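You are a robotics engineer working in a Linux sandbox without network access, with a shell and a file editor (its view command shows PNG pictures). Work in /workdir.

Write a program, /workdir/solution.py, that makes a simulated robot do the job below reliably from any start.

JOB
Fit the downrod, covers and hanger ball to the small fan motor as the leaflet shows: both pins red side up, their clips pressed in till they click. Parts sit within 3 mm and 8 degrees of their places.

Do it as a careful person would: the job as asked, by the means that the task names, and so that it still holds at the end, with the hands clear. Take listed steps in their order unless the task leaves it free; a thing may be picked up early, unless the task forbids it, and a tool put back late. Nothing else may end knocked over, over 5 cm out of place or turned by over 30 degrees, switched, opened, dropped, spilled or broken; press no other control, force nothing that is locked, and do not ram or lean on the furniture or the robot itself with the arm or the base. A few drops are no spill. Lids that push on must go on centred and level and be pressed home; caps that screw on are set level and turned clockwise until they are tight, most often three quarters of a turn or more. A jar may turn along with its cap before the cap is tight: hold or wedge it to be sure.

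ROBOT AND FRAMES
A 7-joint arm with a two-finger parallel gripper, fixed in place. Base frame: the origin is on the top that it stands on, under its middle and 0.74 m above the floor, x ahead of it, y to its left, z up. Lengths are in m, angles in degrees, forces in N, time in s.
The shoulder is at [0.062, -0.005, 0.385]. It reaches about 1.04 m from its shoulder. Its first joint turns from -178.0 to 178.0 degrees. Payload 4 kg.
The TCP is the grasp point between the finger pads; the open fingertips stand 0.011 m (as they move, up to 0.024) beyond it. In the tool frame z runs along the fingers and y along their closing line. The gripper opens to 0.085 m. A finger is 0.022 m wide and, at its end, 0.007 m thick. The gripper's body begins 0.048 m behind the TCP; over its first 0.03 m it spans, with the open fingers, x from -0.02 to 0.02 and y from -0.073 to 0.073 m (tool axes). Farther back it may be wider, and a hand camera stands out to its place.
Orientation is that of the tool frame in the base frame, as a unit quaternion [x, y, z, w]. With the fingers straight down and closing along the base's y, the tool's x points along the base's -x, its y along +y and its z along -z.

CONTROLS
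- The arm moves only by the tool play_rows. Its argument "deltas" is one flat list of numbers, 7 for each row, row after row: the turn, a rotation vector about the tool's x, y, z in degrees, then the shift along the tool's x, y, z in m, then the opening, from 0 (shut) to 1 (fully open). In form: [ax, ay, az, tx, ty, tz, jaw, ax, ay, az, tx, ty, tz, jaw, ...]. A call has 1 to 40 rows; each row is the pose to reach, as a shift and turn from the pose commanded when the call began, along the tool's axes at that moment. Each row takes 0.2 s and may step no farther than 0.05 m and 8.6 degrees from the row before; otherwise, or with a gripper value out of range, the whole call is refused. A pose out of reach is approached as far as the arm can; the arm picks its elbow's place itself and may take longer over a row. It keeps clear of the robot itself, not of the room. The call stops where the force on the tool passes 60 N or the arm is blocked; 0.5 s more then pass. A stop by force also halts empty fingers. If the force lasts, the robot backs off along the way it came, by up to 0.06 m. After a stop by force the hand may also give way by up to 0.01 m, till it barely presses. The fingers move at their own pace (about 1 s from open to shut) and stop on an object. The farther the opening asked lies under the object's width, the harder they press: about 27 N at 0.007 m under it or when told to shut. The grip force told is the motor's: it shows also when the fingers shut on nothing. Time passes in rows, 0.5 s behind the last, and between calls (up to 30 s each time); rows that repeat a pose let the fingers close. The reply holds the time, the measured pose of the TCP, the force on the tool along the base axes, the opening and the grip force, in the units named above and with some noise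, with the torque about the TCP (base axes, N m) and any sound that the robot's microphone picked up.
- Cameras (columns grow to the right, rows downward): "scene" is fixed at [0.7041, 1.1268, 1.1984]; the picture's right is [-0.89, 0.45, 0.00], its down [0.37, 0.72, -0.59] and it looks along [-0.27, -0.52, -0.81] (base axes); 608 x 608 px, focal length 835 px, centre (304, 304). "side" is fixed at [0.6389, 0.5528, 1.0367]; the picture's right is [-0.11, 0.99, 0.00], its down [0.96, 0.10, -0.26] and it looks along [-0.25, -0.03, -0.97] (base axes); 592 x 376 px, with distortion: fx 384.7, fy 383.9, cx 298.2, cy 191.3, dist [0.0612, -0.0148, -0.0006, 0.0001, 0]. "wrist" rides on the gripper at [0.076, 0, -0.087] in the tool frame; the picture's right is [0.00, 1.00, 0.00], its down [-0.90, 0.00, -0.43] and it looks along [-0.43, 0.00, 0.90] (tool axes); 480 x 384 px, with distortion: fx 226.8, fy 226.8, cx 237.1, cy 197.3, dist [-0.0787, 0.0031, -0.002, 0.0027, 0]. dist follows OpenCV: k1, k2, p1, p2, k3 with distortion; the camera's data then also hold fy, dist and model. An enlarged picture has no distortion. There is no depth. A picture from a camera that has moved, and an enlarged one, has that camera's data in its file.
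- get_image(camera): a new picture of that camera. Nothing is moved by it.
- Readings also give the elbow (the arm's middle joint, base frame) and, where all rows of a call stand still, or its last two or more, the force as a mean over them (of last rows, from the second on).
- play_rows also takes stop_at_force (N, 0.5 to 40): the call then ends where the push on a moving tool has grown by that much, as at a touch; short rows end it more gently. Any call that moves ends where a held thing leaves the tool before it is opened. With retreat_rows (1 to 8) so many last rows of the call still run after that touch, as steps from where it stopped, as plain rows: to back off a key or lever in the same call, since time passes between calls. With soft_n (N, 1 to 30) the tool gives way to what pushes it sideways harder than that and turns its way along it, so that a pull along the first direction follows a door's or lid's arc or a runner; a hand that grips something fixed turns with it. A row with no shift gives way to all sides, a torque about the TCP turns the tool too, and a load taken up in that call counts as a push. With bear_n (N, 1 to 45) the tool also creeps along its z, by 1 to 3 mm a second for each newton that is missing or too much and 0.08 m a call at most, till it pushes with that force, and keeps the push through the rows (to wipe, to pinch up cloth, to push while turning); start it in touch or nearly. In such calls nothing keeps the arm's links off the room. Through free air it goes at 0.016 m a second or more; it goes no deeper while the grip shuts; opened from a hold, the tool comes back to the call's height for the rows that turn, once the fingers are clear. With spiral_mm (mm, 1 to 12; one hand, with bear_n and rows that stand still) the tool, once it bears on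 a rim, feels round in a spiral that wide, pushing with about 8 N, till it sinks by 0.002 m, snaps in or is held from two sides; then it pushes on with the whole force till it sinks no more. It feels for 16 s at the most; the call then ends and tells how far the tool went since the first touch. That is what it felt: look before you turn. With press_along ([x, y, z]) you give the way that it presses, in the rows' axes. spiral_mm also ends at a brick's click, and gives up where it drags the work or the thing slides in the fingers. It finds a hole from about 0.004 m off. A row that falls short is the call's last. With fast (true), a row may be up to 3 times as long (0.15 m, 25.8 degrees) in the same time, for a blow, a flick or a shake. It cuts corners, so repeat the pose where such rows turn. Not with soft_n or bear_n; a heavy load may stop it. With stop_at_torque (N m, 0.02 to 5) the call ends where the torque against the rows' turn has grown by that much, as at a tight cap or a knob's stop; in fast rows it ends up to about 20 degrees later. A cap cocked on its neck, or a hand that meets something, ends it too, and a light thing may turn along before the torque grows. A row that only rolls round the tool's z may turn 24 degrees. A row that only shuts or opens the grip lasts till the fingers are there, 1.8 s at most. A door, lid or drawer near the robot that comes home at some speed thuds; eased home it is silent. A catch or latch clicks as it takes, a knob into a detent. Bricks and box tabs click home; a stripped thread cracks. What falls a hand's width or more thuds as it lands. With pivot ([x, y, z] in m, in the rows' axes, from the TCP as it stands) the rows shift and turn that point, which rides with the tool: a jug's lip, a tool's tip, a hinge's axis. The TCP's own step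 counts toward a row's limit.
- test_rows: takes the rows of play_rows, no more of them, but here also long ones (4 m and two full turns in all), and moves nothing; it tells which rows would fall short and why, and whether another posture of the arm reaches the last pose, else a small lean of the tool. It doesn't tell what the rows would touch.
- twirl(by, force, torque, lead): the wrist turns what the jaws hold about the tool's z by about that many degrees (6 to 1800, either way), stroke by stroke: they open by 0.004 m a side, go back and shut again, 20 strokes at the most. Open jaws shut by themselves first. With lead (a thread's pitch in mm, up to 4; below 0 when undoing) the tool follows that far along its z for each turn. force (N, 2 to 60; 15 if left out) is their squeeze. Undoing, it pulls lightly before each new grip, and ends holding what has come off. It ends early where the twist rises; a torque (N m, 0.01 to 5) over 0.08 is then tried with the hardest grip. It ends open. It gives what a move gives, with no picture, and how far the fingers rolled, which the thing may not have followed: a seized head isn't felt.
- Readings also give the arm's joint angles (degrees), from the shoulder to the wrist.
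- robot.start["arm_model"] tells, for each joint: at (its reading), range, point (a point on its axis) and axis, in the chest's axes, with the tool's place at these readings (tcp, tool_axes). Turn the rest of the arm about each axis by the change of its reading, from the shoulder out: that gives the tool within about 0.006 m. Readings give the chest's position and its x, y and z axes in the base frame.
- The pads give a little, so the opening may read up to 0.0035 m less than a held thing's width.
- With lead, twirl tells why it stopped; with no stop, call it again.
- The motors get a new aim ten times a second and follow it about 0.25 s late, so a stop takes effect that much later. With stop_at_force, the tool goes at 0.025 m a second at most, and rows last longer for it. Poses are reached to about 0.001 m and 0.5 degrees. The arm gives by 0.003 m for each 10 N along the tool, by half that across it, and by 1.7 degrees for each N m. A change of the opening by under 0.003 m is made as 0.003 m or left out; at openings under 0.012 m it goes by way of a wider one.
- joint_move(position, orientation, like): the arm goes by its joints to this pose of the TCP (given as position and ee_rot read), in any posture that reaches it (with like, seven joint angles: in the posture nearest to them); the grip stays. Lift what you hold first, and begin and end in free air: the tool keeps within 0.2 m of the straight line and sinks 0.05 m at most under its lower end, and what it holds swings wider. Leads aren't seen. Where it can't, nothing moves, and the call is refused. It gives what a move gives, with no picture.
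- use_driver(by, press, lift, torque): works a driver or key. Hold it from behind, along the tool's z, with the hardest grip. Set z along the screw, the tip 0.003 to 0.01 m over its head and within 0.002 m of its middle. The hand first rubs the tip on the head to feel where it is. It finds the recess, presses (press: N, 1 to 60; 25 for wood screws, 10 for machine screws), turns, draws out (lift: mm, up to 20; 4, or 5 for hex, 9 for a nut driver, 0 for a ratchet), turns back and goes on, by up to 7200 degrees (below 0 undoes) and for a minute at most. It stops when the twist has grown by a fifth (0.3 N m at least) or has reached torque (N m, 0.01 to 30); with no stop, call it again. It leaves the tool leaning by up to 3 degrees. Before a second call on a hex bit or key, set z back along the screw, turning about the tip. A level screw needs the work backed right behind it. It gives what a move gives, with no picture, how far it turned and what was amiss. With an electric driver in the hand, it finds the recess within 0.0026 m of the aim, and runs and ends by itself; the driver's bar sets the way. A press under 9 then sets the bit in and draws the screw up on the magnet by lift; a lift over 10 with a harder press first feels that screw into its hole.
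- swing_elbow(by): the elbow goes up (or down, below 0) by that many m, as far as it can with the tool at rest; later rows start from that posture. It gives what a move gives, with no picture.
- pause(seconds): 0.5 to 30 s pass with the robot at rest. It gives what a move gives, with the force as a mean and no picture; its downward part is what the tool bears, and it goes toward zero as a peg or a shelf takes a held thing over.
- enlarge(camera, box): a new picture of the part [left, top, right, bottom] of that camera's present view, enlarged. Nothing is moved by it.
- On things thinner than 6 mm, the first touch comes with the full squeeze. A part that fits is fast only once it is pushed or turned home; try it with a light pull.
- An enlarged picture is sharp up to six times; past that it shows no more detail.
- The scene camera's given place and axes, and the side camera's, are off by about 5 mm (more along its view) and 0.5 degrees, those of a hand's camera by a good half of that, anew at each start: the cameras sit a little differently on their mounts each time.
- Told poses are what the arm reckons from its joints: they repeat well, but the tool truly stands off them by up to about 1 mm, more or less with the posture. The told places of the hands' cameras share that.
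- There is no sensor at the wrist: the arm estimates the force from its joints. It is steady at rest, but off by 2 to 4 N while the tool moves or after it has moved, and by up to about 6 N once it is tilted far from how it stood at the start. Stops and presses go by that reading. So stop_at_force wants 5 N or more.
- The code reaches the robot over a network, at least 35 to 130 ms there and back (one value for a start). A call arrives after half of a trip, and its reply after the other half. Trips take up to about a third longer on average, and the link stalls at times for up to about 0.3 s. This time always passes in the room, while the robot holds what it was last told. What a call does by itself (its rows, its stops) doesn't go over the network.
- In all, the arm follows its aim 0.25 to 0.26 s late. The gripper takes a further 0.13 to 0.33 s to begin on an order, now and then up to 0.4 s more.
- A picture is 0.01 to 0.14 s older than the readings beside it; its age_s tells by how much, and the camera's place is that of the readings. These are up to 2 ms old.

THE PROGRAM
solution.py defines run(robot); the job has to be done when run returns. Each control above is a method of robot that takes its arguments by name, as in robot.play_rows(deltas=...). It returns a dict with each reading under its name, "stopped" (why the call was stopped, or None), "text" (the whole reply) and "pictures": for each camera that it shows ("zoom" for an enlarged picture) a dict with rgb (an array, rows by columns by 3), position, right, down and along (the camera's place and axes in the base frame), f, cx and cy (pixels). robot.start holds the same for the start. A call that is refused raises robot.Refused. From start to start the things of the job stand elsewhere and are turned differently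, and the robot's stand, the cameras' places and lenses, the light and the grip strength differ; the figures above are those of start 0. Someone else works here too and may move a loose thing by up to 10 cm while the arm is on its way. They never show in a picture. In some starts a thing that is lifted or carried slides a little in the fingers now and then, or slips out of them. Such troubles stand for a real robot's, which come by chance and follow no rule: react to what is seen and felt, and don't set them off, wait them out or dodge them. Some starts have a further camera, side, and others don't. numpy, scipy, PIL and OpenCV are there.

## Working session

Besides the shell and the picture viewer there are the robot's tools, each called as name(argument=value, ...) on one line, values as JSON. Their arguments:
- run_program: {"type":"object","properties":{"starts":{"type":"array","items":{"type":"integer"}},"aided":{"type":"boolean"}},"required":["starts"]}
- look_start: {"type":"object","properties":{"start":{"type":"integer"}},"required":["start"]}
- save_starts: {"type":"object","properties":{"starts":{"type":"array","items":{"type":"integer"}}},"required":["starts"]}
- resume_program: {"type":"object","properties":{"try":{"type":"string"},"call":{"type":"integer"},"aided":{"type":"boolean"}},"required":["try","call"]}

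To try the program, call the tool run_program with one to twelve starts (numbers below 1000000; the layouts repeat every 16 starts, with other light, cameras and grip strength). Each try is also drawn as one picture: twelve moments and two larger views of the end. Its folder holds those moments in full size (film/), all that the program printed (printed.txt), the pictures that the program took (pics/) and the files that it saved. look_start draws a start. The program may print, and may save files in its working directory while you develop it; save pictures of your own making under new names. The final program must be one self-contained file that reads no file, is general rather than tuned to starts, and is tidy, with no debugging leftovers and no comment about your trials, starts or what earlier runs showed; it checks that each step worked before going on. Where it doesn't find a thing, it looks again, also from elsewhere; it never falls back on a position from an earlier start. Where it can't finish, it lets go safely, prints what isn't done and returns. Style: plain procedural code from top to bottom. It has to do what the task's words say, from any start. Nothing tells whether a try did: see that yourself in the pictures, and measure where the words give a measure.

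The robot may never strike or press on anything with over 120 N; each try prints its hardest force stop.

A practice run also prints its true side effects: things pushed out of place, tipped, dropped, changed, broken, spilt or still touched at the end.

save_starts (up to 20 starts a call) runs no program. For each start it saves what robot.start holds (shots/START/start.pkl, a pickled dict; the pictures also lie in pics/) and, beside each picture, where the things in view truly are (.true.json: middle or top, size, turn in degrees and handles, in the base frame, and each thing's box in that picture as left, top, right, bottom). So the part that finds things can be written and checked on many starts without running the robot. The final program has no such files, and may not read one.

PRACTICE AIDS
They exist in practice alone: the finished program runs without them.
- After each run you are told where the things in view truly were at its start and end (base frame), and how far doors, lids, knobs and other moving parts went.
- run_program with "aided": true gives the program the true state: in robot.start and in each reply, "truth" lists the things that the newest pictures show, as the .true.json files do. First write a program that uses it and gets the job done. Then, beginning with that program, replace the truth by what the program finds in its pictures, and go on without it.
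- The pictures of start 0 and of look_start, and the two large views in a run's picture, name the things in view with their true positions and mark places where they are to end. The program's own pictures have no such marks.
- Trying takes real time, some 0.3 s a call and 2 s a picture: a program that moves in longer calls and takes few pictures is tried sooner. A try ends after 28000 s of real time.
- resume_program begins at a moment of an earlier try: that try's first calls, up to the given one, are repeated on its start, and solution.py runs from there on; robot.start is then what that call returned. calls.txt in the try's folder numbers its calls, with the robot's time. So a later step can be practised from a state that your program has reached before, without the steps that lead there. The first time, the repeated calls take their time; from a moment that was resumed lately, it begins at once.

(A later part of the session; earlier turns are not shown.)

```bash
cd /workdir && cat src/c_vision.py src/d_arm.py
```

```text
# ---------------------------------------------------------------- fitting outlines to pictures

def estimate(T, spread, shape=None, held=False):
    """A pose that fitting may improve. spread: its doubt along and about its own axes. Held: in the tool frame."""
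    return dict(T=T.copy(), prior=T.copy(), spread=np.array(spread, float), shape=shape, held=held)


def camera_pose(picture):
    T = shift(1000 * np.asarray(picture["position"]))
    axes = np.column_stack([picture["right"], picture["down"], picture["along"]])
    T[:3, :3] = Rotation.from_matrix(axes).as_matrix()
    return T


def make_view(picture, camera):
    """An undistorted picture with all that is needed to project into it."""
    f, cx, cy = picture["f"], picture["cx"] - 0.5, picture["cy"] - 0.5
    rgb = np.ascontiguousarray(picture["rgb"], np.uint8)
    if picture.get("dist") is not None:
        lens = np.array([[f, 0, cx], [0, picture.get("fy", f), cy], [0, 0, 1]])
        rgb = cv2.undistort(rgb, lens, np.asarray(picture["dist"], float), None,
                            np.array([[f, 0, cx], [0, f, cy], [0, 0, 1]]))
    soft = cv2.GaussianBlur(np.sqrt(rgb.astype(np.float32) + 8), (0, 0), 0.8)
    gx, gy = (cv2.Scharr(soft, -1, i, 1 - i) / 32 for i in (1, 0))
    told = camera_pose(picture)
    return dict(camera=camera, rgb=rgb, gx=gx, gy=gy, f=f, centre=np.array([cx, cy]), told=told,
                grain=max(0.03, 2.5 * float(np.percentile(np.linalg.norm(gx, axis=2), 40))),
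                lens=rig["lens"][camera], drift=estimate(rig["drift"], [0.5] * 3 + [0.06] * 3),
                tool=told @ inverse(rig["mount"]) if camera == "wrist" else rig["tool"].copy(), width=rig["width"])


def true_tool(view):
    """Where the tool stood; the drift is what the arm's own reckoning is off by."""
    return view["tool"] @ view["drift"]["T"]


def eye_pose(view):
    return (true_tool(view) @ rig["mount"] if view["camera"] == "wrist" else view["told"]) @ view["lens"]["T"]


def project(view, points):
    local = carry(inverse(eye_pose(view)), points)
    return view["f"] * local[..., :2] / np.maximum(local[..., 2:], 1.0) + view["centre"]


def on_plane(view, pixels, height):
    """Where the rays through these pixels meet a level plane."""
    eye = eye_pose(view)
    flat = (np.asarray(pixels, float) - view["centre"]) / view["f"]
    rays = flat @ eye[:3, :2].T + eye[:3, 2]
    return eye[:3, 3] + rays * (height - eye[2, 3]) / np.minimum(rays[..., 2:], -1e-3)


def in_picture(view, pixels, border=2):
    rows, columns = view["rgb"].shape[:2]
    return np.all((pixels >= border) & (pixels <= np.array([columns, rows]) - 1 - border), axis=-1)


def sample(image, pixels):
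    """Bilinear samples at a two-dimensional array of pixels."""
    return cv2.remap(image, pixels.astype(np.float32), None, cv2.INTER_LINEAR)


def placed(body, view):
    return true_tool(view) @ body["T"] if body["held"] else body["T"]


def hidden(points, eye, shape, T):
    """Which points a shape standing at T hides from the eye."""
    back = inverse(T)
    points = carry(back, points)
    sight = carry(back, eye) - points
    rays = unit(sight)
    middle, radius = shape["bound"]
    nearest = np.sum((middle - points) * rays, axis=1)
    half = np.sqrt(np.maximum(radius ** 2 + nearest ** 2 - np.sum((middle - points) ** 2, axis=1), 0))
    first, last = np.maximum(nearest - half, 0.5), np.minimum(nearest + half, np.linalg.norm(sight, axis=1) - 25)
    meets = np.flatnonzero((half > 0) & (last > first))
    steps = first[meets, None] + (last - first)[meets, None] * np.linspace(0, 1, 70) ** 1.3
    covered = np.zeros(len(points), bool)
    covered[meets] = shape["solid"](points[meets, None] + steps[..., None] * rays[meets, None]).any(axis=1)
    return covered


def outline(view, body, others=()):
    """Points and tangents, in the body's frame, of the edges that the view should show."""
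    T, eye = placed(body, view), eye_pose(view)[:3, 3]
    points, tangents = edges_from(body["shape"], carry(inverse(T), eye))
    seen = np.flatnonzero(in_picture(view, project(view, carry(T, points))))
    blockers = [(b["shape"], placed(b, view)) for b in (body, *others)]
    for shape, pose in blockers + [(hand_shape(view["width"]), true_tool(view))]:
        seen = seen[~hidden(carry(T, points[seen]), eye, shape, pose)]
    return points[seen], tangents[seen]


def pixels_and_normals(view, body, points, tangents):
    T = placed(body, view)
    pixels = project(view, carry(T, points))
    along = unit(project(view, carry(T, points + 0.1 * tangents)) - pixels)
    return pixels, along[:, ::-1] * [1, -1]


def edge_strength(view, pixels, normals, offsets):
    """Contrast across the outline, at these offsets along each normal, in units of the picture's grain."""
    total = 0
    for aside in (-1.2, 0, 1.2):
        spots = (pixels + aside * normals[:, ::-1] * [-1, 1])[:, None] + offsets[:, None] * normals[:, None]
        total = total + sample(view["gx"], spots) * normals[:, :1, None] + sample(view["gy"], spots) * normals[:, 1:, None]
    return np.linalg.norm(total, axis=2) / (3 * view["grain"])


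def nearest_edges(view, pixels, normals, reach):
    """For each outline point the offset of the likeliest edge within reach, and how clear it is (0 to 1)."""
    offsets = np.arange(-np.ceil(reach) - 1, np.ceil(reach) + 2)
    strength = edge_strength(view, pixels, normals, offsets)
    before, here, after = strength[:, :-2], strength[:, 1:-1], strength[:, 2:]
    clear = np.where((here >= before) & (here > after), here ** 2 / (here ** 2 + 2.5), 0)
    best = np.argmax(clear * here ** 0.3 * np.exp(-(offsets[1:-1] / reach) ** 2), axis=1)
    a, b, c, clear = (v[np.arange(len(best)), best] for v in (before, here, after, clear))
    return offsets[1:-1][best] + np.clip((c - a) / np.maximum(4 * b - 2 * a - 2 * c, 1e-6), -0.5, 0.5), clear


def support(view, body, others=(), reach=1.6):
    """The share of the body's outline that lies on edges of the picture."""
    points, tangents = outline(view, body, others)
    if len(points) < 12:
        return 0.0
    offsets, clear = nearest_edges(view, *pixels_and_normals(view, body, points, tangents), reach)
    return float(np.mean(clear * (np.abs(offsets) <= reach)))


def best_shift(view, body, reach, others=()):
    """The shift in the picture, up to reach pixels, that lays the outline best on the edges."""
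    points, tangents = outline(view, body, others)
    if len(points) < 12:
        return np.zeros(2)
    pixels, normals = pixels_and_normals(view, body, points, tangents)
    reach = int(np.ceil(reach))
    bins = np.round(np.arctan2(normals[:, 1], normals[:, 0]) / np.pi * 12).astype(int) % 12
    xx, xy, yy = (np.sum(view[a] * view[b], axis=2) for a, b in (("gx", "gx"), ("gx", "gy"), ("gy", "gy")))
    score = np.zeros((2 * reach + 1,) * 2, np.float32)
    for k in np.unique(bins):
        c, s = float(np.cos(k * np.pi / 12)), float(np.sin(k * np.pi / 12))
        response = ((c * c * xx + 2 * c * s * xy + s * s * yy) / (xx + yy + 4 * view["grain"] ** 2)) ** 2
        response = np.pad(cv2.GaussianBlur(response, (0, 0), 1.2), reach)
        for u, v in np.round(pixels[bins == k]).astype(int):
            score += response[v:v + 2 * reach + 1, u:u + 2 * reach + 1]
    steps = np.arange(-reach, reach + 1) / reach
    row, column = np.unravel_index(np.argmax(score * (1 - 0.1 * (steps ** 2 + steps[:, None] ** 2))), score.shape)
    return np.array([column - reach, row - reach], float)


def solve(matches, unknowns, tolerance):
    """Moves the unknown poses so that the matched outline points fall on their edges."""
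    where = {id(u): slice(6 * i, 6 * i + 6) for i, u in enumerate(unknowns)}
    for _ in range(3):
        errors = [inverse(u["prior"]) @ u["T"] for u in unknowns]
        trust = np.concatenate([u["spread"] for u in unknowns]) ** -2.0
        H = np.diag(trust)
        g = trust * np.concatenate([np.r_[E[:3, 3], turn_vector(E)] for E in errors])
        for view, body, points, normals, targets, clear in matches:
            T = inverse(eye_pose(view)) @ placed(body, view)
            local = carry(T, points)
            flat = local[:, :2] / local[:, 2:]
            miss = np.sum((view["f"] * flat + view["centre"] - targets) * normals, axis=1)
            pull = view["f"] / local[:, 2:] * np.c_[normals, -np.sum(flat * normals, axis=1)]
            J = np.zeros((len(points), len(g)))
            to_tool = inverse(true_tool(view)) @ eye_pose(view)
            drifts = int(body["held"]) - int(view["camera"] == "wrist")
            for u, way, at in ((body, pull @ T[:3, :3], points), (view["lens"], -pull, local),
                               (view["drift"], drifts * pull @ to_tool[:3, :3].T, carry(to_tool, local))):
                if id(u) in where:
                    J[:, where[id(u)]] = np.c_[way, np.radians(np.cross(at, way))]
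            weight = clear / (1 + (miss / tolerance) ** 2) ** 2
            H += J.T @ (J * weight[:, None])
            g += J.T @ (miss * weight)
        step = -np.linalg.solve(H, g)
        for u in unknowns:
            u["T"] = u["T"] @ shift(step[where[id(u)]][:3]) @ turn(step[where[id(u)]][3:])


def fit(pairs, unknowns, search=0.0, others=(), reaches=(9, 6, 4, 2.5, 2)):
    """Fits the unknowns to pairs of a view and a body, after a coarse search over so many mm.

    Returns each pair's support."""
    def match(view, body, jump=None, reach=None):
        points, tangents = outline(view, body, [o for o in others if o is not body])
        if len(points) < 4:
            return []
        pixels, normals = pixels_and_normals(view, body, points, tangents)
        if jump is not None:
            return [(view, body, points, normals, pixels + jump, np.full(len(points), 0.02))]
        offsets, clear = nearest_edges(view, pixels, normals, reach)
        return [(view, body, points, normals, pixels + offsets[:, None] * normals, clear)]

    if search:
        matches = []
        for view, body in pairs:
            scale = view["f"] / np.linalg.norm(placed(body, view)[:3, 3] - eye_pose(view)[:3, 3])
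            matches += match(view, body, jump=best_shift(view, body, search * scale, others))
        solve(matches, unknowns, 1e3)
    for reach in reaches:
        solve([m for view, body in pairs for m in match(view, body, reach=reach)], unknowns, 0.7 * reach)
    return [support(view, body, others) for view, body in pairs]


# ---------------------------------------------------------------- the arm's postures and clearance

def chain(joints):
    """The tool's pose, and each joint's point and axis, at these joint angles."""
    arm, T = rig["arm"], np.eye(4)
    points, axes = [], []
    for point, axis, change in zip(arm["points"], arm["axes"], joints - arm["at"]):
        points.append(carry(T, point))
        axes.append(T[:3, :3] @ axis)
        step = turn(axis, change)
        step[:3, 3] = point - step[:3, :3] @ point
        T = T @ step
    return T @ arm["tool"], np.array(points), np.array(axes)


def beyond_range(joints, margin):
    low, high = rig["arm"]["range"].T
    return joints - np.clip(joints, low + margin, high - margin)


def settle(goal, joints, limits=1.0):
    """Joint angles near the given ones that reach the goal, elbow up and off the joints' ends; None if there are none."""
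    for _ in range(40):
        T, points, axes = chain(joints)
        miss = np.r_[T[:3, 3] - goal[:3, 3], 5 * turn_vector(T @ inverse(goal))]
        over = beyond_range(joints, np.array([25, 15, 25, 6, 25, 10, 25]))
        J = np.vstack([np.radians(np.cross(axes, T[:3, 3] - points)).T, 5 * axes.T,
                       0.02 * np.eye(7)[2], 0.1 * limits * np.diag(over != 0), 0.03 * np.eye(7)])
        step = np.linalg.lstsq(J, -np.r_[miss, 0.02 * joints[2], 0.1 * limits * over, np.zeros(7)], rcond=None)[0]
        joints = joints + step * min(1.0, 20 / (np.abs(step).max() + 1e-9))
        if np.abs(step).max() < 0.3:
            break
    return joints if np.linalg.norm(miss) < 4 and not (limits and beyond_range(joints, 2.5).any()) else None


def stretch(T):
    """How far the wrist is from the shoulder with the tool at T."""
    return float(np.linalg.norm(carry(T, rig["arm"]["wrist"]) - rig["arm"]["points"][1]))


def in_reach(T, spare=6.0):
    return 0.37 * rig["arm"]["span"] < stretch(T) < rig["arm"]["span"] - spare


def postures(goal, near):
    """The postures that reach the goal, the easiest first."""
    if not in_reach(goal, 2.0):
        return []
    outward = heading(carry(goal, rig["arm"]["wrist"]) - rig["arm"]["points"][0])
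    plain = settle(goal, np.array([outward, 40, 0, 80, 5, 50, wrapped(heading(goal[:3, 0]) - outward)]), limits=0)
    if plain is None:
        return []
    found = []
    for seed in (wrapped(plain), wrapped(plain * [1, 1, 1, 1, 1, -1, 1] + [0, 0, 0, 0, 180, 0, 180])):
        others = [seed - 360 * np.sign(seed[k]) * np.eye(7)[k] for k in (4, 6) if abs(seed[k]) > 150]
        found += [q for q in (settle(goal, s) for s in [seed] + others) if q is not None and arm_clearance(q) > 0]
    return sorted(found, key=lambda q: 2 * abs(q[2]) + 0.4 * abs(q[4]) + 0.6 * np.abs(q - near).max())


def kit():
    return things["motor"]["T"]


def room_clearance(points):
    """How far points of the kit frame are from the leaflet's stand and from the wall behind it."""
    x, y, z = points.T
    leaflet = np.max([np.abs(x) - 265, z - 270, 0.87 * (140 - y) + 0.5 * z], axis=0)
    return np.minimum(leaflet, 470 - y)


def clearance(points, without=()):
    """The least distance from these points to what stands on the table."""
    if "motor" not in things:
        return float(points[:, 2].min() - 240)
    least = min(points[:, 2].min(), room_clearance(carry(inverse(kit()), points)).min())
    for name, thing in things.items():
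        if name not in without and not thing["held"]:
            middle, radius = thing["shape"]["bound"]
            near = points[np.linalg.norm(points - carry(thing["T"], middle), axis=1) < radius + max(least, 0)]
            if len(near):
                least = min(least, thing["shape"]["distance"](carry(inverse(thing["T"]), near)).min())
    return float(least)


def arm_clearance(joints):
    points = chain(joints)[1]
    links = np.vstack([np.linspace(points[a], points[b], 6) for a, b in ((1, 3), (3, 5), (5, 6))])
    return clearance(links) - 50


def hand_points(width):
    """Points all over the hand and what it holds, in the tool frame."""
    load = [carry(t["T"], t["shape"]["skin"]) for t in things.values() if t["held"]]
    return np.vstack([hand_shape(width)["skin"]] + load)


# ---------------------------------------------------------------- moving

def take_reading(reply):
    T = shift(1000 * np.asarray(reply["position"]))
    T[:3, :3] = Rotation.from_quat(reply["ee_rot"]).as_matrix()
    rig.update(tool=T, width=1000 * reply["width"], joints=np.array(reply["joint angles"], float),
               force=np.array(reply["force"], float), still=False)
    return reply


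def set_up(robot):
    start, model = robot.start, robot.start["arm_model"]
    things.clear()
    rig.clear()
    take_reading(start)
    chest = shift(1000 * np.asarray(start["chest position"]))
    chest[:3, :3] = np.transpose(start["chest axes"])
    tool = shift(1000 * np.asarray(model["tcp"]))
    tool[:3, :3] = Rotation.from_matrix(np.transpose(model["tool_axes"])).as_matrix()
    tool = chest @ tool
    points = carry(chest, 1000 * np.asarray(model["point"]))
    rig["arm"] = dict(points=points, axes=unit(np.asarray(model["axis"]) @ chest[:3, :3].T), tool=tool,
                      at=np.array(model["at"]), range=np.array(model["range"]), wrist=carry(inverse(tool), points[5]),
                      span=np.linalg.norm(points[3] - points[1]) + np.linalg.norm(points[5] - points[3]))
    rig.update(robot=robot, aim=tool.copy(), opening=FULL_OPENING, clicks=0, drift=np.eye(4), still=True,
               mount=inverse(tool) @ camera_pose(start["pictures"]["wrist"]),
               lens=dict(wrist=estimate(np.eye(4), [3, 3, 4, 0.3, 0.3, 0.3]),
                         scene=estimate(np.eye(4), [5, 5, 10, 0.5, 0.5, 0.5])))


def rows_through(goals, pace, dwell):
    """Rows that lead from the commanded pose straight through the goals, at pace mm a row."""
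    rows, last = [], rig["aim"]
    for goal in goals:
        D = inverse(last) @ goal
        count = int(max(np.linalg.norm(D[:3, 3]) / pace, np.linalg.norm(turn_vector(D)) / min(7.0, 2 * pace))) + 1
        for k in range(1, count + 1):
            row = inverse(rig["aim"]) @ last @ shift(D[:3, 3] * k / count) @ turn(turn_vector(D), k / count)
            rows.append([*turn_vector(row), *row[:3, 3] / 1000, min(1.0, rig["opening"] / FULL_OPENING)])
        last = goal
    return [float(v) for row in rows + rows[-1:] * dwell for v in row]


def glide(*goals, pace=25.0, dwell=0, **how):
    """Moves in straight lines through the goals. Returns why the move stopped early, or None."""
    while len(deltas := rows_through(goals, pace, dwell)) > 7 * 40 and pace < 38:
        pace *= 1.25
    reply = take_reading(rig["robot"].play_rows(deltas=deltas, **how))
    rig["clicks"] += "click" in reply["text"]
    distance, angle = apart(rig["tool"], goals[-1])
    lost = reply["stopped"] or "bear_n" in how or "soft_n" in how or distance > 10 or angle > 4
    rig["aim"] = (rig["tool"] if lost else goals[-1]).copy()
    return reply["stopped"]


def set_jaws(opening):
    rig["opening"] = float(np.clip(opening, 0, FULL_OPENING))
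    glide(rig["aim"])


def raised(T, height):
    """T lifted by so much, and drawn in or pushed out as far as the arm's reach asks."""
    T = shift(0, 0, height) @ T
    outward = unit((carry(T, rig["arm"]["wrist"]) - rig["arm"]["points"][1]) * [1, 1, 0])
    for _ in range(20 if height else 0):
        if not in_reach(T):
            T = shift(outward * (5 if stretch(T) < 0.6 * rig["arm"]["span"] else -5)) @ T
    return T


def swing_is_clear(first, last, points, room):
    """Whether turning all joints evenly from one posture to the other keeps clear and near the straight line."""
    path = np.linspace(first, last, int(np.abs(last - first).max() / 3) + 4)
    poses = [chain(q)[0] for q in path]
    track = np.array([T[:3, 3] for T in poses])
    line = np.linspace(track[0], track[-1], 20)
    if np.linalg.norm(track[:, None] - line, axis=2).min(axis=1).max() > 170:
        return False
    if track[:, 2].min() < min(track[0, 2], track[-1, 2]) - 40:
        return False
    return all(clearance(carry(T, points)) > room and arm_clearance(q) > 0 for T, q in zip(poses, path))


def routes(goal):
    """Ways to the goal: a pose to rise to, then the poses and postures to swing through."""
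    here, joints, points = rig["aim"], rig["joints"], hand_points(rig["width"])
    ends = postures(goal, joints)
    for hops in (1, 2, 3):
        for end in ends:
            for level in (0, 100, 160, 220, 280, 340, 400):
                first, last = (raised(T, max(0.0, level - T[2, 3])) for T in (here, goal))
                a, b = joints if level <= here[2, 3] else settle_near(first, joints), settle(last, end)
                if a is None or b is None:
                    continue
                stops = list(np.linspace(a, b, hops + 1))
                if all(swing_is_clear(p, q, points, 18) for p, q in zip(stops, stops[1:])):
                    yield first, [(chain(q)[0], q) for q in stops[1:-1]] + [(last, b)]
                    break


def settle_near(goal, joints):
    """The posture in which a short straight move from these joint angles ends."""
    for _ in range(12):
        T, points, axes = chain(joints)
        miss = np.r_[T[:3, 3] - goal[:3, 3], 5 * turn_vector(T @ inverse(goal))]
        J = np.vstack([np.radians(np.cross(axes, T[:3, 3] - points)).T, 5 * axes.T, 0.3 * np.eye(7)])
        step = np.linalg.lstsq(J, -np.r_[miss, np.zeros(7)], rcond=None)[0]
        joints = joints + step * min(1.0, 12 / (np.abs(step).max() + 1e-9))
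    return joints if np.linalg.norm(miss) < 5 else None


def swing(T, joints):
    take_reading(rig["robot"].joint_move(position=(T[:3, 3] / 1000).tolist(), like=joints.tolist(),
                                         orientation=Rotation.from_matrix(T[:3, :3]).as_quat().tolist()))
    rig.update(aim=T.copy() if apart(rig["tool"], T)[0] < 5 else rig["tool"].copy(), drift=np.eye(4))


def travel(goal):
    """Goes to the goal over everything that stands on the table."""
    for first, hops in routes(goal):
        if apart(first, rig["aim"])[0] > 1:
            glide(shift(0, 0, 0.4 * (first[2, 3] - rig["aim"][2, 3])) @ rig["aim"], first)
        try:
            for T, joints in hops:
                swing(T, joints)
        except rig["robot"].Refused:
            if apart(first, rig["aim"])[0] > 20:
                return travel(goal)
            continue
        if apart(goal, rig["aim"])[0] > 1:
            glide(raised(goal, 0.4 * (rig["aim"][2, 3] - goal[2, 3])), goal)
        if apart(goal, rig["tool"])[0] < 6:
            return None
        break
    raise Trouble("the arm found no clear way")


# ---------------------------------------------------------------- taking pictures

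def come_to_rest():
    if not rig["still"]:
        take_reading(rig["robot"].pause(seconds=0.6))
        rig["still"] = True


def snapshot(camera):
    come_to_rest()
    return make_view(rig["robot"].get_image(camera=camera)["pictures"][camera], camera)


def close_up(camera, point, size):
    """An enlarged picture that takes in about size mm around a point."""
    come_to_rest()
    whole = rig["robot"].start["pictures"][camera]
    told = rig["tool"] @ rig["mount"] if camera == "wrist" else camera_pose(whole)
    local = carry(inverse(told @ rig["lens"][camera]["T"]), point)
    flat = np.clip(local[:2] / max(local[2], 1.0), -1.3, 1.3)
    bend = whole["dist"][0] if whole.get("dist") is not None else 0.0
    frame = np.array(whole["rgb"].shape[1::-1], float)
    half = frame / 2 * np.clip(size * whole["f"] / max(local[2], 1.0) / frame[1], 1 / 6, 0.8)
    middle = np.clip(whole["f"] * flat * (1 + bend * flat @ flat) + [whole["cx"], whole["cy"]], half, frame - half)
    box = [int(v) for v in np.round(np.r_[middle - half, middle + half])]
    view = make_view(rig["robot"].enlarge(camera=camera, box=box)["pictures"]["zoom"], camera)
    if camera == "wrist":
        rig["tool"] = view["tool"].copy()
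    return view


def looking_at(point, azimuth, lean, distance):
    """The tool's pose that puts the point in the middle of the wrist picture."""
    return shift(point) @ hand_turn(azimuth, lean) @ shift(-carry(rig["mount"], [0, 0, distance]))


def can_stand(T, room, width=None, without=()):
    points = carry(T, hand_points(rig["width"] if width is None else width))
    return in_reach(T) and clearance(points, without) > room and bool(postures(T, rig["joints"]))


def look_from(point, azimuth, lean, distance):
    """Brings the wrist camera to look at the point, as nearly from the given side as the arm and the room allow."""
    options = [(abs(a) / 3 + abs(b) + c / 3, a, b, c) for a in range(-180, 180, 15)
               for b in range(-50, 41, 10) for c in (0, 30, 70, 120, 180) if abs(lean + b) <= 56]
    for _, a, b, c in sorted(options):
        T = looking_at(point, azimuth + a, lean + b, distance + c)
        if can_stand(T, 22):
            return travel(T)
    raise Trouble("the camera can't be brought there")
```

```bash
cd /workdir && cat src/f_grip.py t/mech.py t/trace.py build.sh dev.py
```

```text
# ---------------------------------------------------------------- grips

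def kind(name):
    return name.split()[0]


def grip(rotation, point, across, depth, width, opening, cost=0.0):
    """A way to hold a part: the point, in the part's frame, lies so far across the pads and so deep between them."""
    T = shift(point) @ rotation @ shift(-across, 0, depth - fingertip(width))
    return dict(T=T, width=width, opening=opening, cost=cost)


def grips(name):
    """The ways to hold a part for fitting it."""
    around = range(0, 360, 15)
    if name == "rod":
        return [grip(hand_turn(a, lean), (0, 0, 136), 0, 12, 21.3, 40, abs(lean) + abs(wrapped(a, 180)) / 3)
                for a in around for lean in (0, -12, -24)]
    if name == "ball":
        return [grip(hand_turn(a, lean), (0, 0, 41), 0, 11, 32, 50, abs(lean)) for a in around for lean in (0, -12, -24, -36)]
    if name == "cover":
        return [grip(hand_turn(a, lean), (0, 0, 74.5), -4, 8, 36, 56, abs(lean + 42)) for a in around for lean in (-42, -50)]
    if name == "ring":
        return [grip(hand_turn(a, lean), (0, 0, 1.5), -10.5, 0.5, 58, 76, abs(lean + 44)) for a in around for lean in (-44, -52)]
    if name == "canopy":
        return [grip(turn(Z, a) @ turn(Y, 20) @ hand_turn(side, lean), carry(turn(Z, a), (57, 0, 45)), 0, 7, 2, 18, abs(lean))
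                for a in around for side in (90, 270) for lean in (0, -15)]
    if kind(name) == "clip":
        return [grip(hand_turn(90, 45), (0, CLIP_Y, 33), -11, 0, WIRE, 13)]
    return [grip(hand_turn(a, lean if a == 0 else -lean), (0.5, 0, rise), -11 if a == 0 else 11, 0, 12, 24, 3 * rise + abs(lean - 20) / 4)
            for a in (0, 180) for lean in (0, 12, 25, 35, 50) for rise in np.arange(-5, 4) + 19 * np.sin(np.radians(lean))
            if rise < 3.5 + 0.13 * lean]


CLIP_Y = 2.0


def hand_room(T, width, without):
    return clearance(carry(T, hand_shape(width)["skin"]), without)


def can_take(name, way, pose):
    """Whether the open hand can come down on the part at this pose."""
    T = pose @ way["T"]
    return (in_reach(T) and in_reach(shift(0, 0, 45) @ T)
            and min(hand_room(T, w, [name]) for w in (way["width"], way["opening"])) > 0.6
            and hand_room(T, way["opening"], [name, "board"]) > 3
            and all(hand_room(shift(0, 0, h) @ T, way["opening"], [name]) > 4 for h in (15, 30, 45)))


def awkwardness(T):
    found = postures(T, rig["joints"])
    return min((abs(q[2]) + 0.15 * abs(q[4]) + 0.15 * abs(q[6]) + 2 * max(0, 25 - q[3]) for q in found), default=np.inf)


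def best_of(options, cost, tries=14):
    """Of the first few options the one with the least cost, or None if all costs are infinite."""
    rated = []
    for option in options:
        if np.isfinite(c := cost(option)):
            rated.append((c, len(rated), option))
            if len(rated) == tries:
                break
    return min(rated)[2] if rated else None


# ---------------------------------------------------------------- measuring at the hand

def neighbours(point, within=150):
    return [t for n, t in things.items() if t["held"] or n == "board"
            or np.linalg.norm(t["T"][:3, 3] - point) < within + t["shape"]["bound"][1]]


def middle_of(name):
    thing = things[name]
    return carry(tool_now() @ thing["T"] if thing["held"] else thing["T"], thing["shape"]["bound"][0])


def tool_now():
    return rig["tool"] @ rig["drift"]


def doubt(body, spread):
    body.update(prior=body["T"].copy(), spread=np.array(spread, float))
    return body


def observe(point, size, names, free, search=3.0):
    """Refits the free things, and the arm's drift, to a wrist and a scene picture of the named things."""
    wrist = close_up("wrist", point, size)
    scene = close_up("scene", point, size)
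    scene.update(drift=wrist["drift"])
    others = neighbours(point)
    unknowns = [doubt(things[n], spread) for n, spread in free.items()]
    unknowns += [wrist["drift"], doubt(rig["lens"]["scene"], [0.6, 0.6, 2, 0.02, 0.02, 0.1])]
    pairs = [(view, things[n]) for view in (wrist, scene) for n in names]
    found = fit(pairs, unknowns, search, others)
    rig["drift"] = wrist["drift"]["T"]
    log("observe", names, np.round(found, 2), "drift", pose_text(rig["drift"]))
    for n in free:
        log("    ", n, "change", pose_text(inverse(things[n]["prior"]) @ things[n]["T"]), "now", pose_text(in_kit(tool_now() @ things[n]["T"] if things[n]["held"] else things[n]["T"])))
    return dict(zip(names, found))


def tool_for(name, pose):
    """What to command so that the held part comes to this pose."""
    return pose @ inverse(things[name]["T"]) @ inverse(rig["drift"])


def pose_of(name):
    return tool_now() @ things[name]["T"] if things[name]["held"] else things[name]["T"]


def pick(name, way):
    thing = things[name]
    size = 2.3 * thing["shape"]["bound"][1] if name != "rod" else 110
    set_jaws(way["opening"])
    travel(shift(0, 0, 45) @ thing["T"] @ way["T"])
    observe(middle_of(name), size, [name], {name: [1, 1, 0.5, 1, 1, 1]})
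    T = thing["T"] @ way["T"] @ inverse(rig["drift"])
    glide(shift(0, 0, 15) @ T)
    glide(T, pace=3, stop_at_force=8)
    set_jaws(0)
    thing.update(T=inverse(tool_now()) @ thing["T"], held=True, way=way)
    thing["T"] = shift(0, -carry(thing["T"], way["T"][:3, 3])[1], 0) @ thing["T"]
    observe(middle_of(name), size, [name], {name: [1, 0.5, 1, 1, 1, 1]})
    glide(shift(0, 0, 45) @ rig["aim"], pace=10)
    observe(middle_of(name), size, [name], {name: [1, 0.5, 1, 1, 1, 1]})


def let_go(name, opening=None, back=40):
    thing = things[name]
    thing.update(T=pose_of(name), held=False)
    set_jaws(opening or thing["way"]["opening"])
    glide(rig["aim"] @ shift(0, 0, -back), pace=12)


def load_truth(robot):
    tr = robot.start['truth']; tr = tr['things'] if isinstance(tr, dict) else tr
    rod = [t for t in tr if 'short' in t['name']][0]
    K = shift(rod['centre'][0] * 1000, rod['centre'][1] * 1000, 0) @ turn(Z, rod['yaw'] - 25) @ shift(-175, -65, 0)
    things['motor'] = estimate(K, [1, 1, .4, .05, .05, .3], SHAPES['motor'])
    things['board'] = estimate(K, [1] * 6, SHAPES['board'])
    k = 0
    for t in tr:
        n = t['name'].split()[-1].replace('downrod', 'rod')
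        T = shift(np.array(t['centre']) * 1000) @ turn(Z, t['yaw'])
        if n == 'pin':
            k += 1; things['pin %d' % k] = estimate(T @ turn(Y, -t['tilt']) @ shift(16, 0, 0), [1] * 6, SHAPES['pin'])
        elif n in ('rod', 'cover', 'ring', 'canopy', 'ball'):
            things[n] = estimate(T @ shift(0, 0, -SHAPES[n]['bound'][0][2]), [1] * 6, SHAPES[n])
    for i, (x, y) in enumerate(CLIP_BLOCKS):
        things['clip %d' % (i + 1)] = estimate(K @ shift(x, y - 3.5, 13.2) @ turn(X, 1.0), [1] * 6, SHAPES['clip'])

def calibrate():
    motor = things['motor']; c = carry(kit(), [0, 0, 105]); out = heading(c - rig['arm']['points'][0])
    pairs = []
    for az in (-80, 0, 80):
        T = shift(c + [0, 0, 80]) @ hand_turn(out + az, 0)
        travel(T) if az == -80 else glide(T)
        pairs.append((close_up('wrist', c, 70), motor))
    unknowns = [motor, rig['lens']['wrist']] + [v['drift'] for v, _ in pairs]
    log(fit(pairs, unknowns, 8))
    for w in (50, 14):
        set_jaws(w); v = close_up('wrist', carry(rig['tool'], [6, 0, 0]), max(45, w + 25))
        pairs.append((v, estimate(np.eye(4), [1] * 6, fingers_shape(v['width']), True)))
    log(fit(pairs, unknowns, 2), pose_text(rig['lens']['wrist']['T']), pose_text(inverse(motor['prior']) @ motor['T']))
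    glide(shift(0, 0, 80) @ rig['aim'])
    v = close_up('scene', c, 100)
    log(fit([(v, motor)], [rig['lens']['scene']], 20), pose_text(rig['lens']['scene']['T']))
    things['board']['T'] = motor['T'].copy()

def choose(name, goals):
    ways = sorted(grips(name), key=lambda w: w['cost'])
    ways = [w for w in ways if can_take(name, w, things[name]['T'])]
    way = best_of(ways, lambda w: w['cost'] + awkwardness(things[name]['T'] @ w['T']) + sum(awkwardness(g @ w['T']) if hand_room(g @ w['T'], w['width'], [name]) > 0.5 else np.inf for g in goals), 24)
    log('way', name, len(ways), pose_text(way['T']), way['cost'])
    return way

def ap(name, pose, **k):
    return glide(tool_for(name, pose), **k)

def do_rod():
    seat = kit() @ shift(0, 0, 91)
    pick('rod', choose('rod', [seat]))
    travel(tool_for('rod', shift(0, 0, 45) @ seat))
    for h in (36, 35):
        observe(carry(kit(), [0, 0, 135]), 110, ['rod', 'motor'], {'rod': [1, .5, 1, .5, 1, 1]})
        ap('rod', shift(0, 0, h) @ seat, pace=5)
    ap('rod', shift(0, 0, -2) @ seat, pace=1.5, stop_at_force=7)
    observe(carry(kit(), [0, 0, 135]), 110, ['rod', 'motor'], {'rod': [1, .5, 1, .5, 1, 1]})
    let_go('rod')
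    observe(carry(kit(), [0, 0, 180]), 170, ['rod', 'motor'], {'rod': [.3, .3, .5, 1, 1, 1]})

def do_pin(name, host, z):
    seat = lambda: things[host]['T'] @ shift(SLEEVE, 0, z)
    p = middle_of(name); look_from(p, heading(things[name]['T'][:3, 1]) if things[name]['T'][:3, 1] @ p > 0 else heading(-things[name]['T'][:3, 1]), 20, 190)
    observe(p, 70, [name], {name: [2, 2, 2, 3, 3, 3]})
    pick(name, choose(name, [seat(), seat() @ shift(48, 0, 0)]))
    travel(tool_for(name, shift(0, 0, 0) @ seat() @ shift(49, 0, 0)))
    for x in (46, 45):
        observe(carry(seat(), [10, 0, 0]), 90, [name, host], {name: [1, .3, 1, .5, 2, .5], **({host: [1, 1, .5, 1, 1, 2]} if host == 'ball' else {})})
        ap(name, seat() @ shift(x, 0, 0), pace=5)
    ap(name, seat() @ shift(-2, 0, 0), pace=1.5, stop_at_force=8)
    observe(carry(seat(), [0, 0, 0]), 90, [name, host], {name: [1, .3, 1, .5, 2, .5], **({host: [1, 1, .5, 1, 1, 2]} if host == 'ball' else {})})
    let_go(name, 20)
    observe(carry(seat(), [0, 0, 0]), 90, [name, host], {name: [1, .3, .3, 3, .5, .5]})

def do_clip(name, pin, host):
    hole = lambda: things[pin]['T'] @ shift(-PIN_HOLE, 0, 0)
    look_from(hole()[:3, 3], heading(-kit()[:3, 0]), 10, 190)
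    observe(hole()[:3, 3], 60, [pin, host], {pin: [1, .3, .3, 3, .5, .5]})
    p = middle_of(name); look_from(p, heading(-kit()[:3, 0]), 35, 170)
    observe(p, 60, [name], {name: [1, 2, 2, 3, 2, 2]})
    pick(name, grips(name)[0])
    travel(tool_for(name, hole() @ shift(-25, 10, 30)))
    observe(middle_of(name), 60, [name, host], {name: [1, .3, 1, .5, 2, .5]})
    ap(name, hole() @ shift(0, 0, 8), pace=5)
    for z in (5, 4.5):
        observe(hole()[:3, 3] + [0, 0, 12], 55, [name, pin, host], {name: [1, .3, 1, .5, 2, .5], pin: [.5, .2, .2, 1, .3, .3]})
        ap(name, hole() @ shift(0, 0, z), pace=2)
    observe(hole()[:3, 3] + [0, 0, 12], 55, [name, pin, host], {name: [1, .3, 1, .5, 2, .5], pin: [.5, .2, .2, 1, .3, .3]})
    for z in (0, -3, -6, -9, -12, -15):
        ap(name, hole() @ shift(0, 0, z), pace=.7, stop_at_force=25)
        observe(hole()[:3, 3] + [0, 0, 12], 55, [name, pin, host], {name: [1, .3, 1, .5, 2, .5], pin: [.5, .2, .2, 1, .3, .3]})
        if rig['clicks']: break
    rig['clicks'] = 0
    ap(name, pose_of(name))
    let_go(name, 4.5)
    observe(hole()[:3, 3] + [0, 0, 12], 55, [name, pin, host], {name: [1, 1, 1, 3, 3, 3]})

def do_sleeve(name, z):
    ways = sorted(grips(name), key=lambda w: w['cost'])
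    ways = [w for w in ways if can_take(name, w, things[name]['T'])]
    seat = kit() @ shift(0, 0, z)
    way = choose(name, [seat] if name == 'ball' else [])
    pick(name, way)
    if name != 'ball':
        a = best_of(range(0, 360, 15), lambda a: awkwardness(tool_for(name, seat @ turn(Z, a))) + awkwardness(tool_for(name, shift(0, 0, 255 - z) @ seat @ turn(Z, a))), 24)
        seat = seat @ turn(Z, a)
    top = lambda: carry(things['rod']['T'], [0, 0, 152])
    over = lambda h: shift(top() + [0, 0, h] - seat[:3, 3]) @ seat
    travel(tool_for(name, over(14)))
    for h in (6, 3 if name != 'cover' else -45):
        observe(top() + [0, 0, 15], 130, [name, 'rod'], {name: [1, 1, 1, 1, 1, 1], 'rod': [.2, .2, .2, 1, 1, .5]})
        ap(name, over(h), pace=5)
    observe(middle_of(name), 130, [name, 'rod'], {name: [1, 1, 1, 1, 1, 1], 'rod': [.2, .2, .2, 1, 1, .5]})
    if not ap(name, over(-85 if name == 'cover' else -20), pace=1.5, stop_at_force=7):
        if not ap(name, shift(0, 0, 28) @ seat, pace=4, stop_at_force=7):
            ap(name, shift(0, 0, -5) @ seat, pace=1.5, stop_at_force=7)
    observe(middle_of(name), 130, [name, 'rod'], {name: [1, 1, 1, 1, 1, 1], 'rod': [.2, .2, .2, 1, 1, .5]})
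    let_go(name)
    observe(middle_of(name), 130, [name, 'rod'], {name: [1, 1, 1, 1, 1, 1], 'rod': [.2, .2, .2, 1, 1, .5]})

def run(robot):
    set_up(Traced(robot)); load_truth(robot)
    try:
        calibrate()
        do_rod()
        do_pin('pin 1', 'motor', LOWER_HOLE)
        do_clip('clip 1', 'pin 1', 'motor')
        for n, z in (('cover', 80), ('ring', 142), ('canopy', 152), ('ball', 195)): do_sleeve(n, z)
        do_pin('pin 2', 'ball', BALL_HOLE)
        do_clip('clip 2', 'pin 2', 'ball')
    except Exception:
        log(traceback.format_exc()); print(traceback.format_exc()[-400:])
    print(time.time() - _t0)


# ======== development tracing
import pickle, time, traceback
np.set_printoptions(precision=1, suppress=True, linewidth=200)
_log = [None]; _n = [0]; _t0 = time.time()
def log(*a):
    if _log[0] is None: _log[0] = open('log.txt', 'a', buffering=1)
    print(*a, file=_log[0])
def pose_text(T):
    return '%s %s' % (np.round(T[:3, 3], 1), np.round(Rotation.from_matrix(T[:3, :3]).as_euler('ZYX', degrees=True), 1))
def in_kit(T):
    return inverse(kit()) @ T if 'motor' in things else T
class Traced:
    def __init__(s, robot): s.r = robot; s.start = robot.start; s.Refused = robot.Refused; s.n = 0
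    def __getattr__(s, name):
        def call(**k):
            extra = {a: b for a, b in k.items() if a not in ('deltas', 'position', 'orientation', 'like')}
            try: r = getattr(s.r, name)(**k)
            except s.Refused as e:
                log('  REFUSED', name, e, np.round(k.get('like', 0))); raise
            s.n += 1
            if 'position' in r:
                T = shift(1000 * np.array(r['position'])); T[:3, :3] = Rotation.from_quat(r['ee_rot']).as_matrix()
                known = ('stopped', 'text', 't', 'position', 'ee_rot', 'force', 'wrist_torque', 'width', 'grasp_force', 'joint angles', 'elbow', "joints allow a turn about the tool's z of", 'chest position', 'chest axes', 'truth', 'pictures')
                log(' #%d' % s.n, name[:5], extra or '', 't', r['t'], pose_text(in_kit(T)), 'F', in_kit(np.eye(4))[:3, :3] @ r['force'], 'w', round(r['width'] * 1000, 1), r['stopped'] or '', {a: b for a, b in r.items() if a not in known} or '', np.round(r['joint angles']).astype(int) if name == 'joint_move' else '')
            else: log(' #%d' % s.n, name, k.get('camera', r['text']))
            if 'truth' in r: rig['truth'] = r['truth']
            return r
        return call
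_make_view = make_view
def make_view(picture, camera):
    v = _make_view(picture, camera); _n[0] += 1; v['id'] = _n[0]
    with open('view%03d.pkl' % _n[0], 'wb') as f:
        pickle.dump(dict(picture={k: (cv2.imencode('.png', x)[1] if k == 'rgb' else x) for k, x in picture.items()}, camera=camera, tool=rig['tool'], width=rig['width'], mount=rig['mount'], drift=rig['drift'], call=getattr(rig['robot'], 'n', 0),
                         lens={k: l['T'] for k, l in rig['lens'].items()}, things={k: (t['T'], t['held']) for k, t in things.items()}, truth=rig.get('truth')), f)
    log('   view', _n[0], camera)
    return v
#!/bin/bash
# build.sh [test.py]: concatenates src into solution.py (with dev tracing and a test's run() if given); always refreshes core.py
cd /workdir; cat src/*.py > core.py
if [ -n "$1" ]; then cat core.py t/trace.py $1 > solution.py; else cp core.py solution.py; fi
python3 -m py_compile solution.py
import json,numpy as np,cv2
from PIL import Image
def load(path):
    c=json.load(open(path[:-4]+'.json')); c={k:(np.array(v) if isinstance(v,list) else v) for k,v in c.items()}
    c['rgb']=np.array(Image.open(path).convert('RGB')); return c
def pr(c,P):
    d=np.array(P)-c['position']; z=d@c['along']
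    return np.stack([c['f']*(d@c['right'])/z+c['cx']-.5,c['f']*(d@c['down'])/z+c['cy']-.5],-1)
def rect(c,O,ex,ey,xr,yr,res=0.1,grid=5,shift=(0,0)):
    """rectified picture on a plane, mm grid"""
    xs=np.arange(xr[0],xr[1],res); ys=np.arange(yr[1],yr[0],-res)
    X,Y=np.meshgrid(xs,ys); P=np.array(O)+(X[...,None]*np.array(ex)+Y[...,None]*np.array(ey))/1000
    uv=(pr(c,P)+shift).astype(np.float32); im=cv2.remap(c['rgb'],uv[...,0],uv[...,1],cv2.INTER_CUBIC)
    ov=im.copy()
    for x in range(int(np.ceil(xr[0]/grid))*grid,int(xr[1]),grid):
        u=int(round((x-xr[0])/res)); cv2.line(ov,(u,0),(u,len(ys)),(0,255,255),1); 
    for y in range(int(np.ceil(yr[0]/grid))*grid,int(yr[1]),grid):
        v=int(round((yr[1]-y)/res)); cv2.line(ov,(0,v),(len(xs),v),(0,255,255),1)
    im=cv2.addWeighted(im,.75,ov,.25,0)
    for x in range(int(np.ceil(xr[0]/grid))*grid,int(xr[1]),grid): cv2.putText(im,str(x),(int((x-xr[0])/res)+1,10),0,.35,(255,0,255))
    for y in range(int(np.ceil(yr[0]/grid))*grid,int(yr[1]),grid): cv2.putText(im,str(y),(0,int((yr[1]-y)/res)-1),0,.35,(255,0,255))
    return im
def tile(ims,cols,out):
    h=max(i.shape[0] for i in ims);w=max(i.shape[1] for i in ims)
    W=np.zeros((h*((len(ims)+cols-1)//cols),w*cols,3),np.uint8)
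    for k,i in enumerate(ims): W[(k//cols)*h:(k//cols)*h+i.shape[0],(k%cols)*w:(k%cols)*w+i.shape[1]]=i
    Image.fromarray(W).save(out)
import pickle,core
from core import *
np.set_printoptions(precision=2,suppress=True,linewidth=200)
def lenses(): return dict(wrist=estimate(np.eye(4),[3,3,4,.3,.3,.3]),scene=estimate(np.eye(4),[5,5,10,.5,.5,.5]))
def view(run,n,lens=None):
    d=pickle.load(open(f'runs/{run}/view{n:03d}.pkl','rb')); p=d['picture']; p['rgb']=cv2.imdecode(p['rgb'],1)
    if lens is None:
        lens=lenses()
        for k in lens: lens[k]['T']=d['lens'][k]
    rig.update(tool=d['tool'],width=d['width'],mount=d['mount'],lens=lens,drift=d.get('drift',np.eye(4)))
    v=make_view(p,d['camera']); v.update(id=n,things=d['things'],truth=d['truth'],call=d['call'],reading=d['tool']); return v
def draw(v,bodies=(),scale=1,others=(),text='',crop=None):
    im=cv2.resize(v['rgb'],None,fx=scale,fy=scale,interpolation=cv2.INTER_CUBIC if scale>1 else cv2.INTER_AREA)
    for b in bodies:
        P,T=outline(v,b,[o for o in others if o is not b])
        for u in (project(v,carry(placed(b,v),P))+.5)*scale-.5: im[min(int(round(u[1])),im.shape[0]-1),min(int(round(u[0])),im.shape[1]-1)]=(255,0,255)
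    if crop: im=np.ascontiguousarray(im[int(crop[1]*scale):int(crop[3]*scale),int(crop[0]*scale):int(crop[2]*scale)])
    cv2.putText(im,f"{v.get('id','')} {text}",(2,12),0,.45,(0,255,255)); return im
def pt(T): return '%s %s'%(np.round(T[:3,3],2),np.round(Rotation.from_matrix(T[:3,:3]).as_euler('ZYX',degrees=True),2))
from scipy.spatial import cKDTree
from scipy.optimize import least_squares
def refine(pairs,unknowns,par,rebuild,reaches=(6,4,3,2),others=(),psig=2.0):
    """joint fit of poses and shape parameters; rebuild(par) resets the bodies' shapes"""
    keys=list(par); p00=np.array([par[k] for k in keys],float)
    for reach in reaches:
        rebuild(par); obs=[]; pairs=[(v,b) for v,b in pairs if len(outline(v,b,[o for o in others if o is not b])[0])>3]
        for v,b in pairs:
            P,T=outline(v,b,[o for o in others if o is not b]); px,n=pixels_and_normals(v,b,P,T); o,c=nearest_edges(v,px,n,reach)
            obs.append((P,T,px+o[:,None]*n,n,np.sqrt(c)))
        T0=[u['T'].copy() for u in unknowns]; last=[None]
        def res(x):
            if last[0] is None or np.any(last[0]!=x[:len(keys)]):
                par.update(zip(keys,x)); rebuild(par); last[0]=x[:len(keys)].copy()
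            out=[(x[:len(keys)]-p00)/psig]
            for i,u in enumerate(unknowns):
                d=x[len(keys)+6*i:][:6]; u['T']=T0[i]@shift(d[:3])@turn(d[3:]); E=inverse(u['prior'])@u['T']; out.append(np.r_[E[:3,3],turn_vector(E)]/u['spread'])
            for (v,b),(P,T,t,n,c) in zip(pairs,obs):
                Q,U=edges_from(b['shape'],carry(inverse(placed(b,v)),eye_pose(v)[:3,3]))
                j=cKDTree(np.c_[Q,3*U]).query(np.c_[P,3*T])[1]
                Q=Q[j]+U[j]*np.sum((P-Q[j])*U[j],1)[:,None]
                r=np.sum((project(v,carry(placed(b,v),Q))-t)*n,1); s=0.4*reach
                out.append(c*r/np.sqrt(1+(r/s)**2))
            return np.concatenate(out)
        x=np.r_[[par[k] for k in keys],np.zeros(6*len(unknowns))]
        for it in range(3):
            r=res(x); J=np.array([(res(x+0.004*e)-r)/0.004 for e in np.eye(len(x))]).T
            d=np.linalg.lstsq(J,-r,rcond=None)[0]
            x=min((x+a*d for a in (0,.1,.3,.6,1)),key=lambda y:np.sum(res(y)**2))
        res(x)
    print({k:round(float(v),2) for k,v in par.items()},np.array([support(v,b,others) for v,b in pairs]))
```

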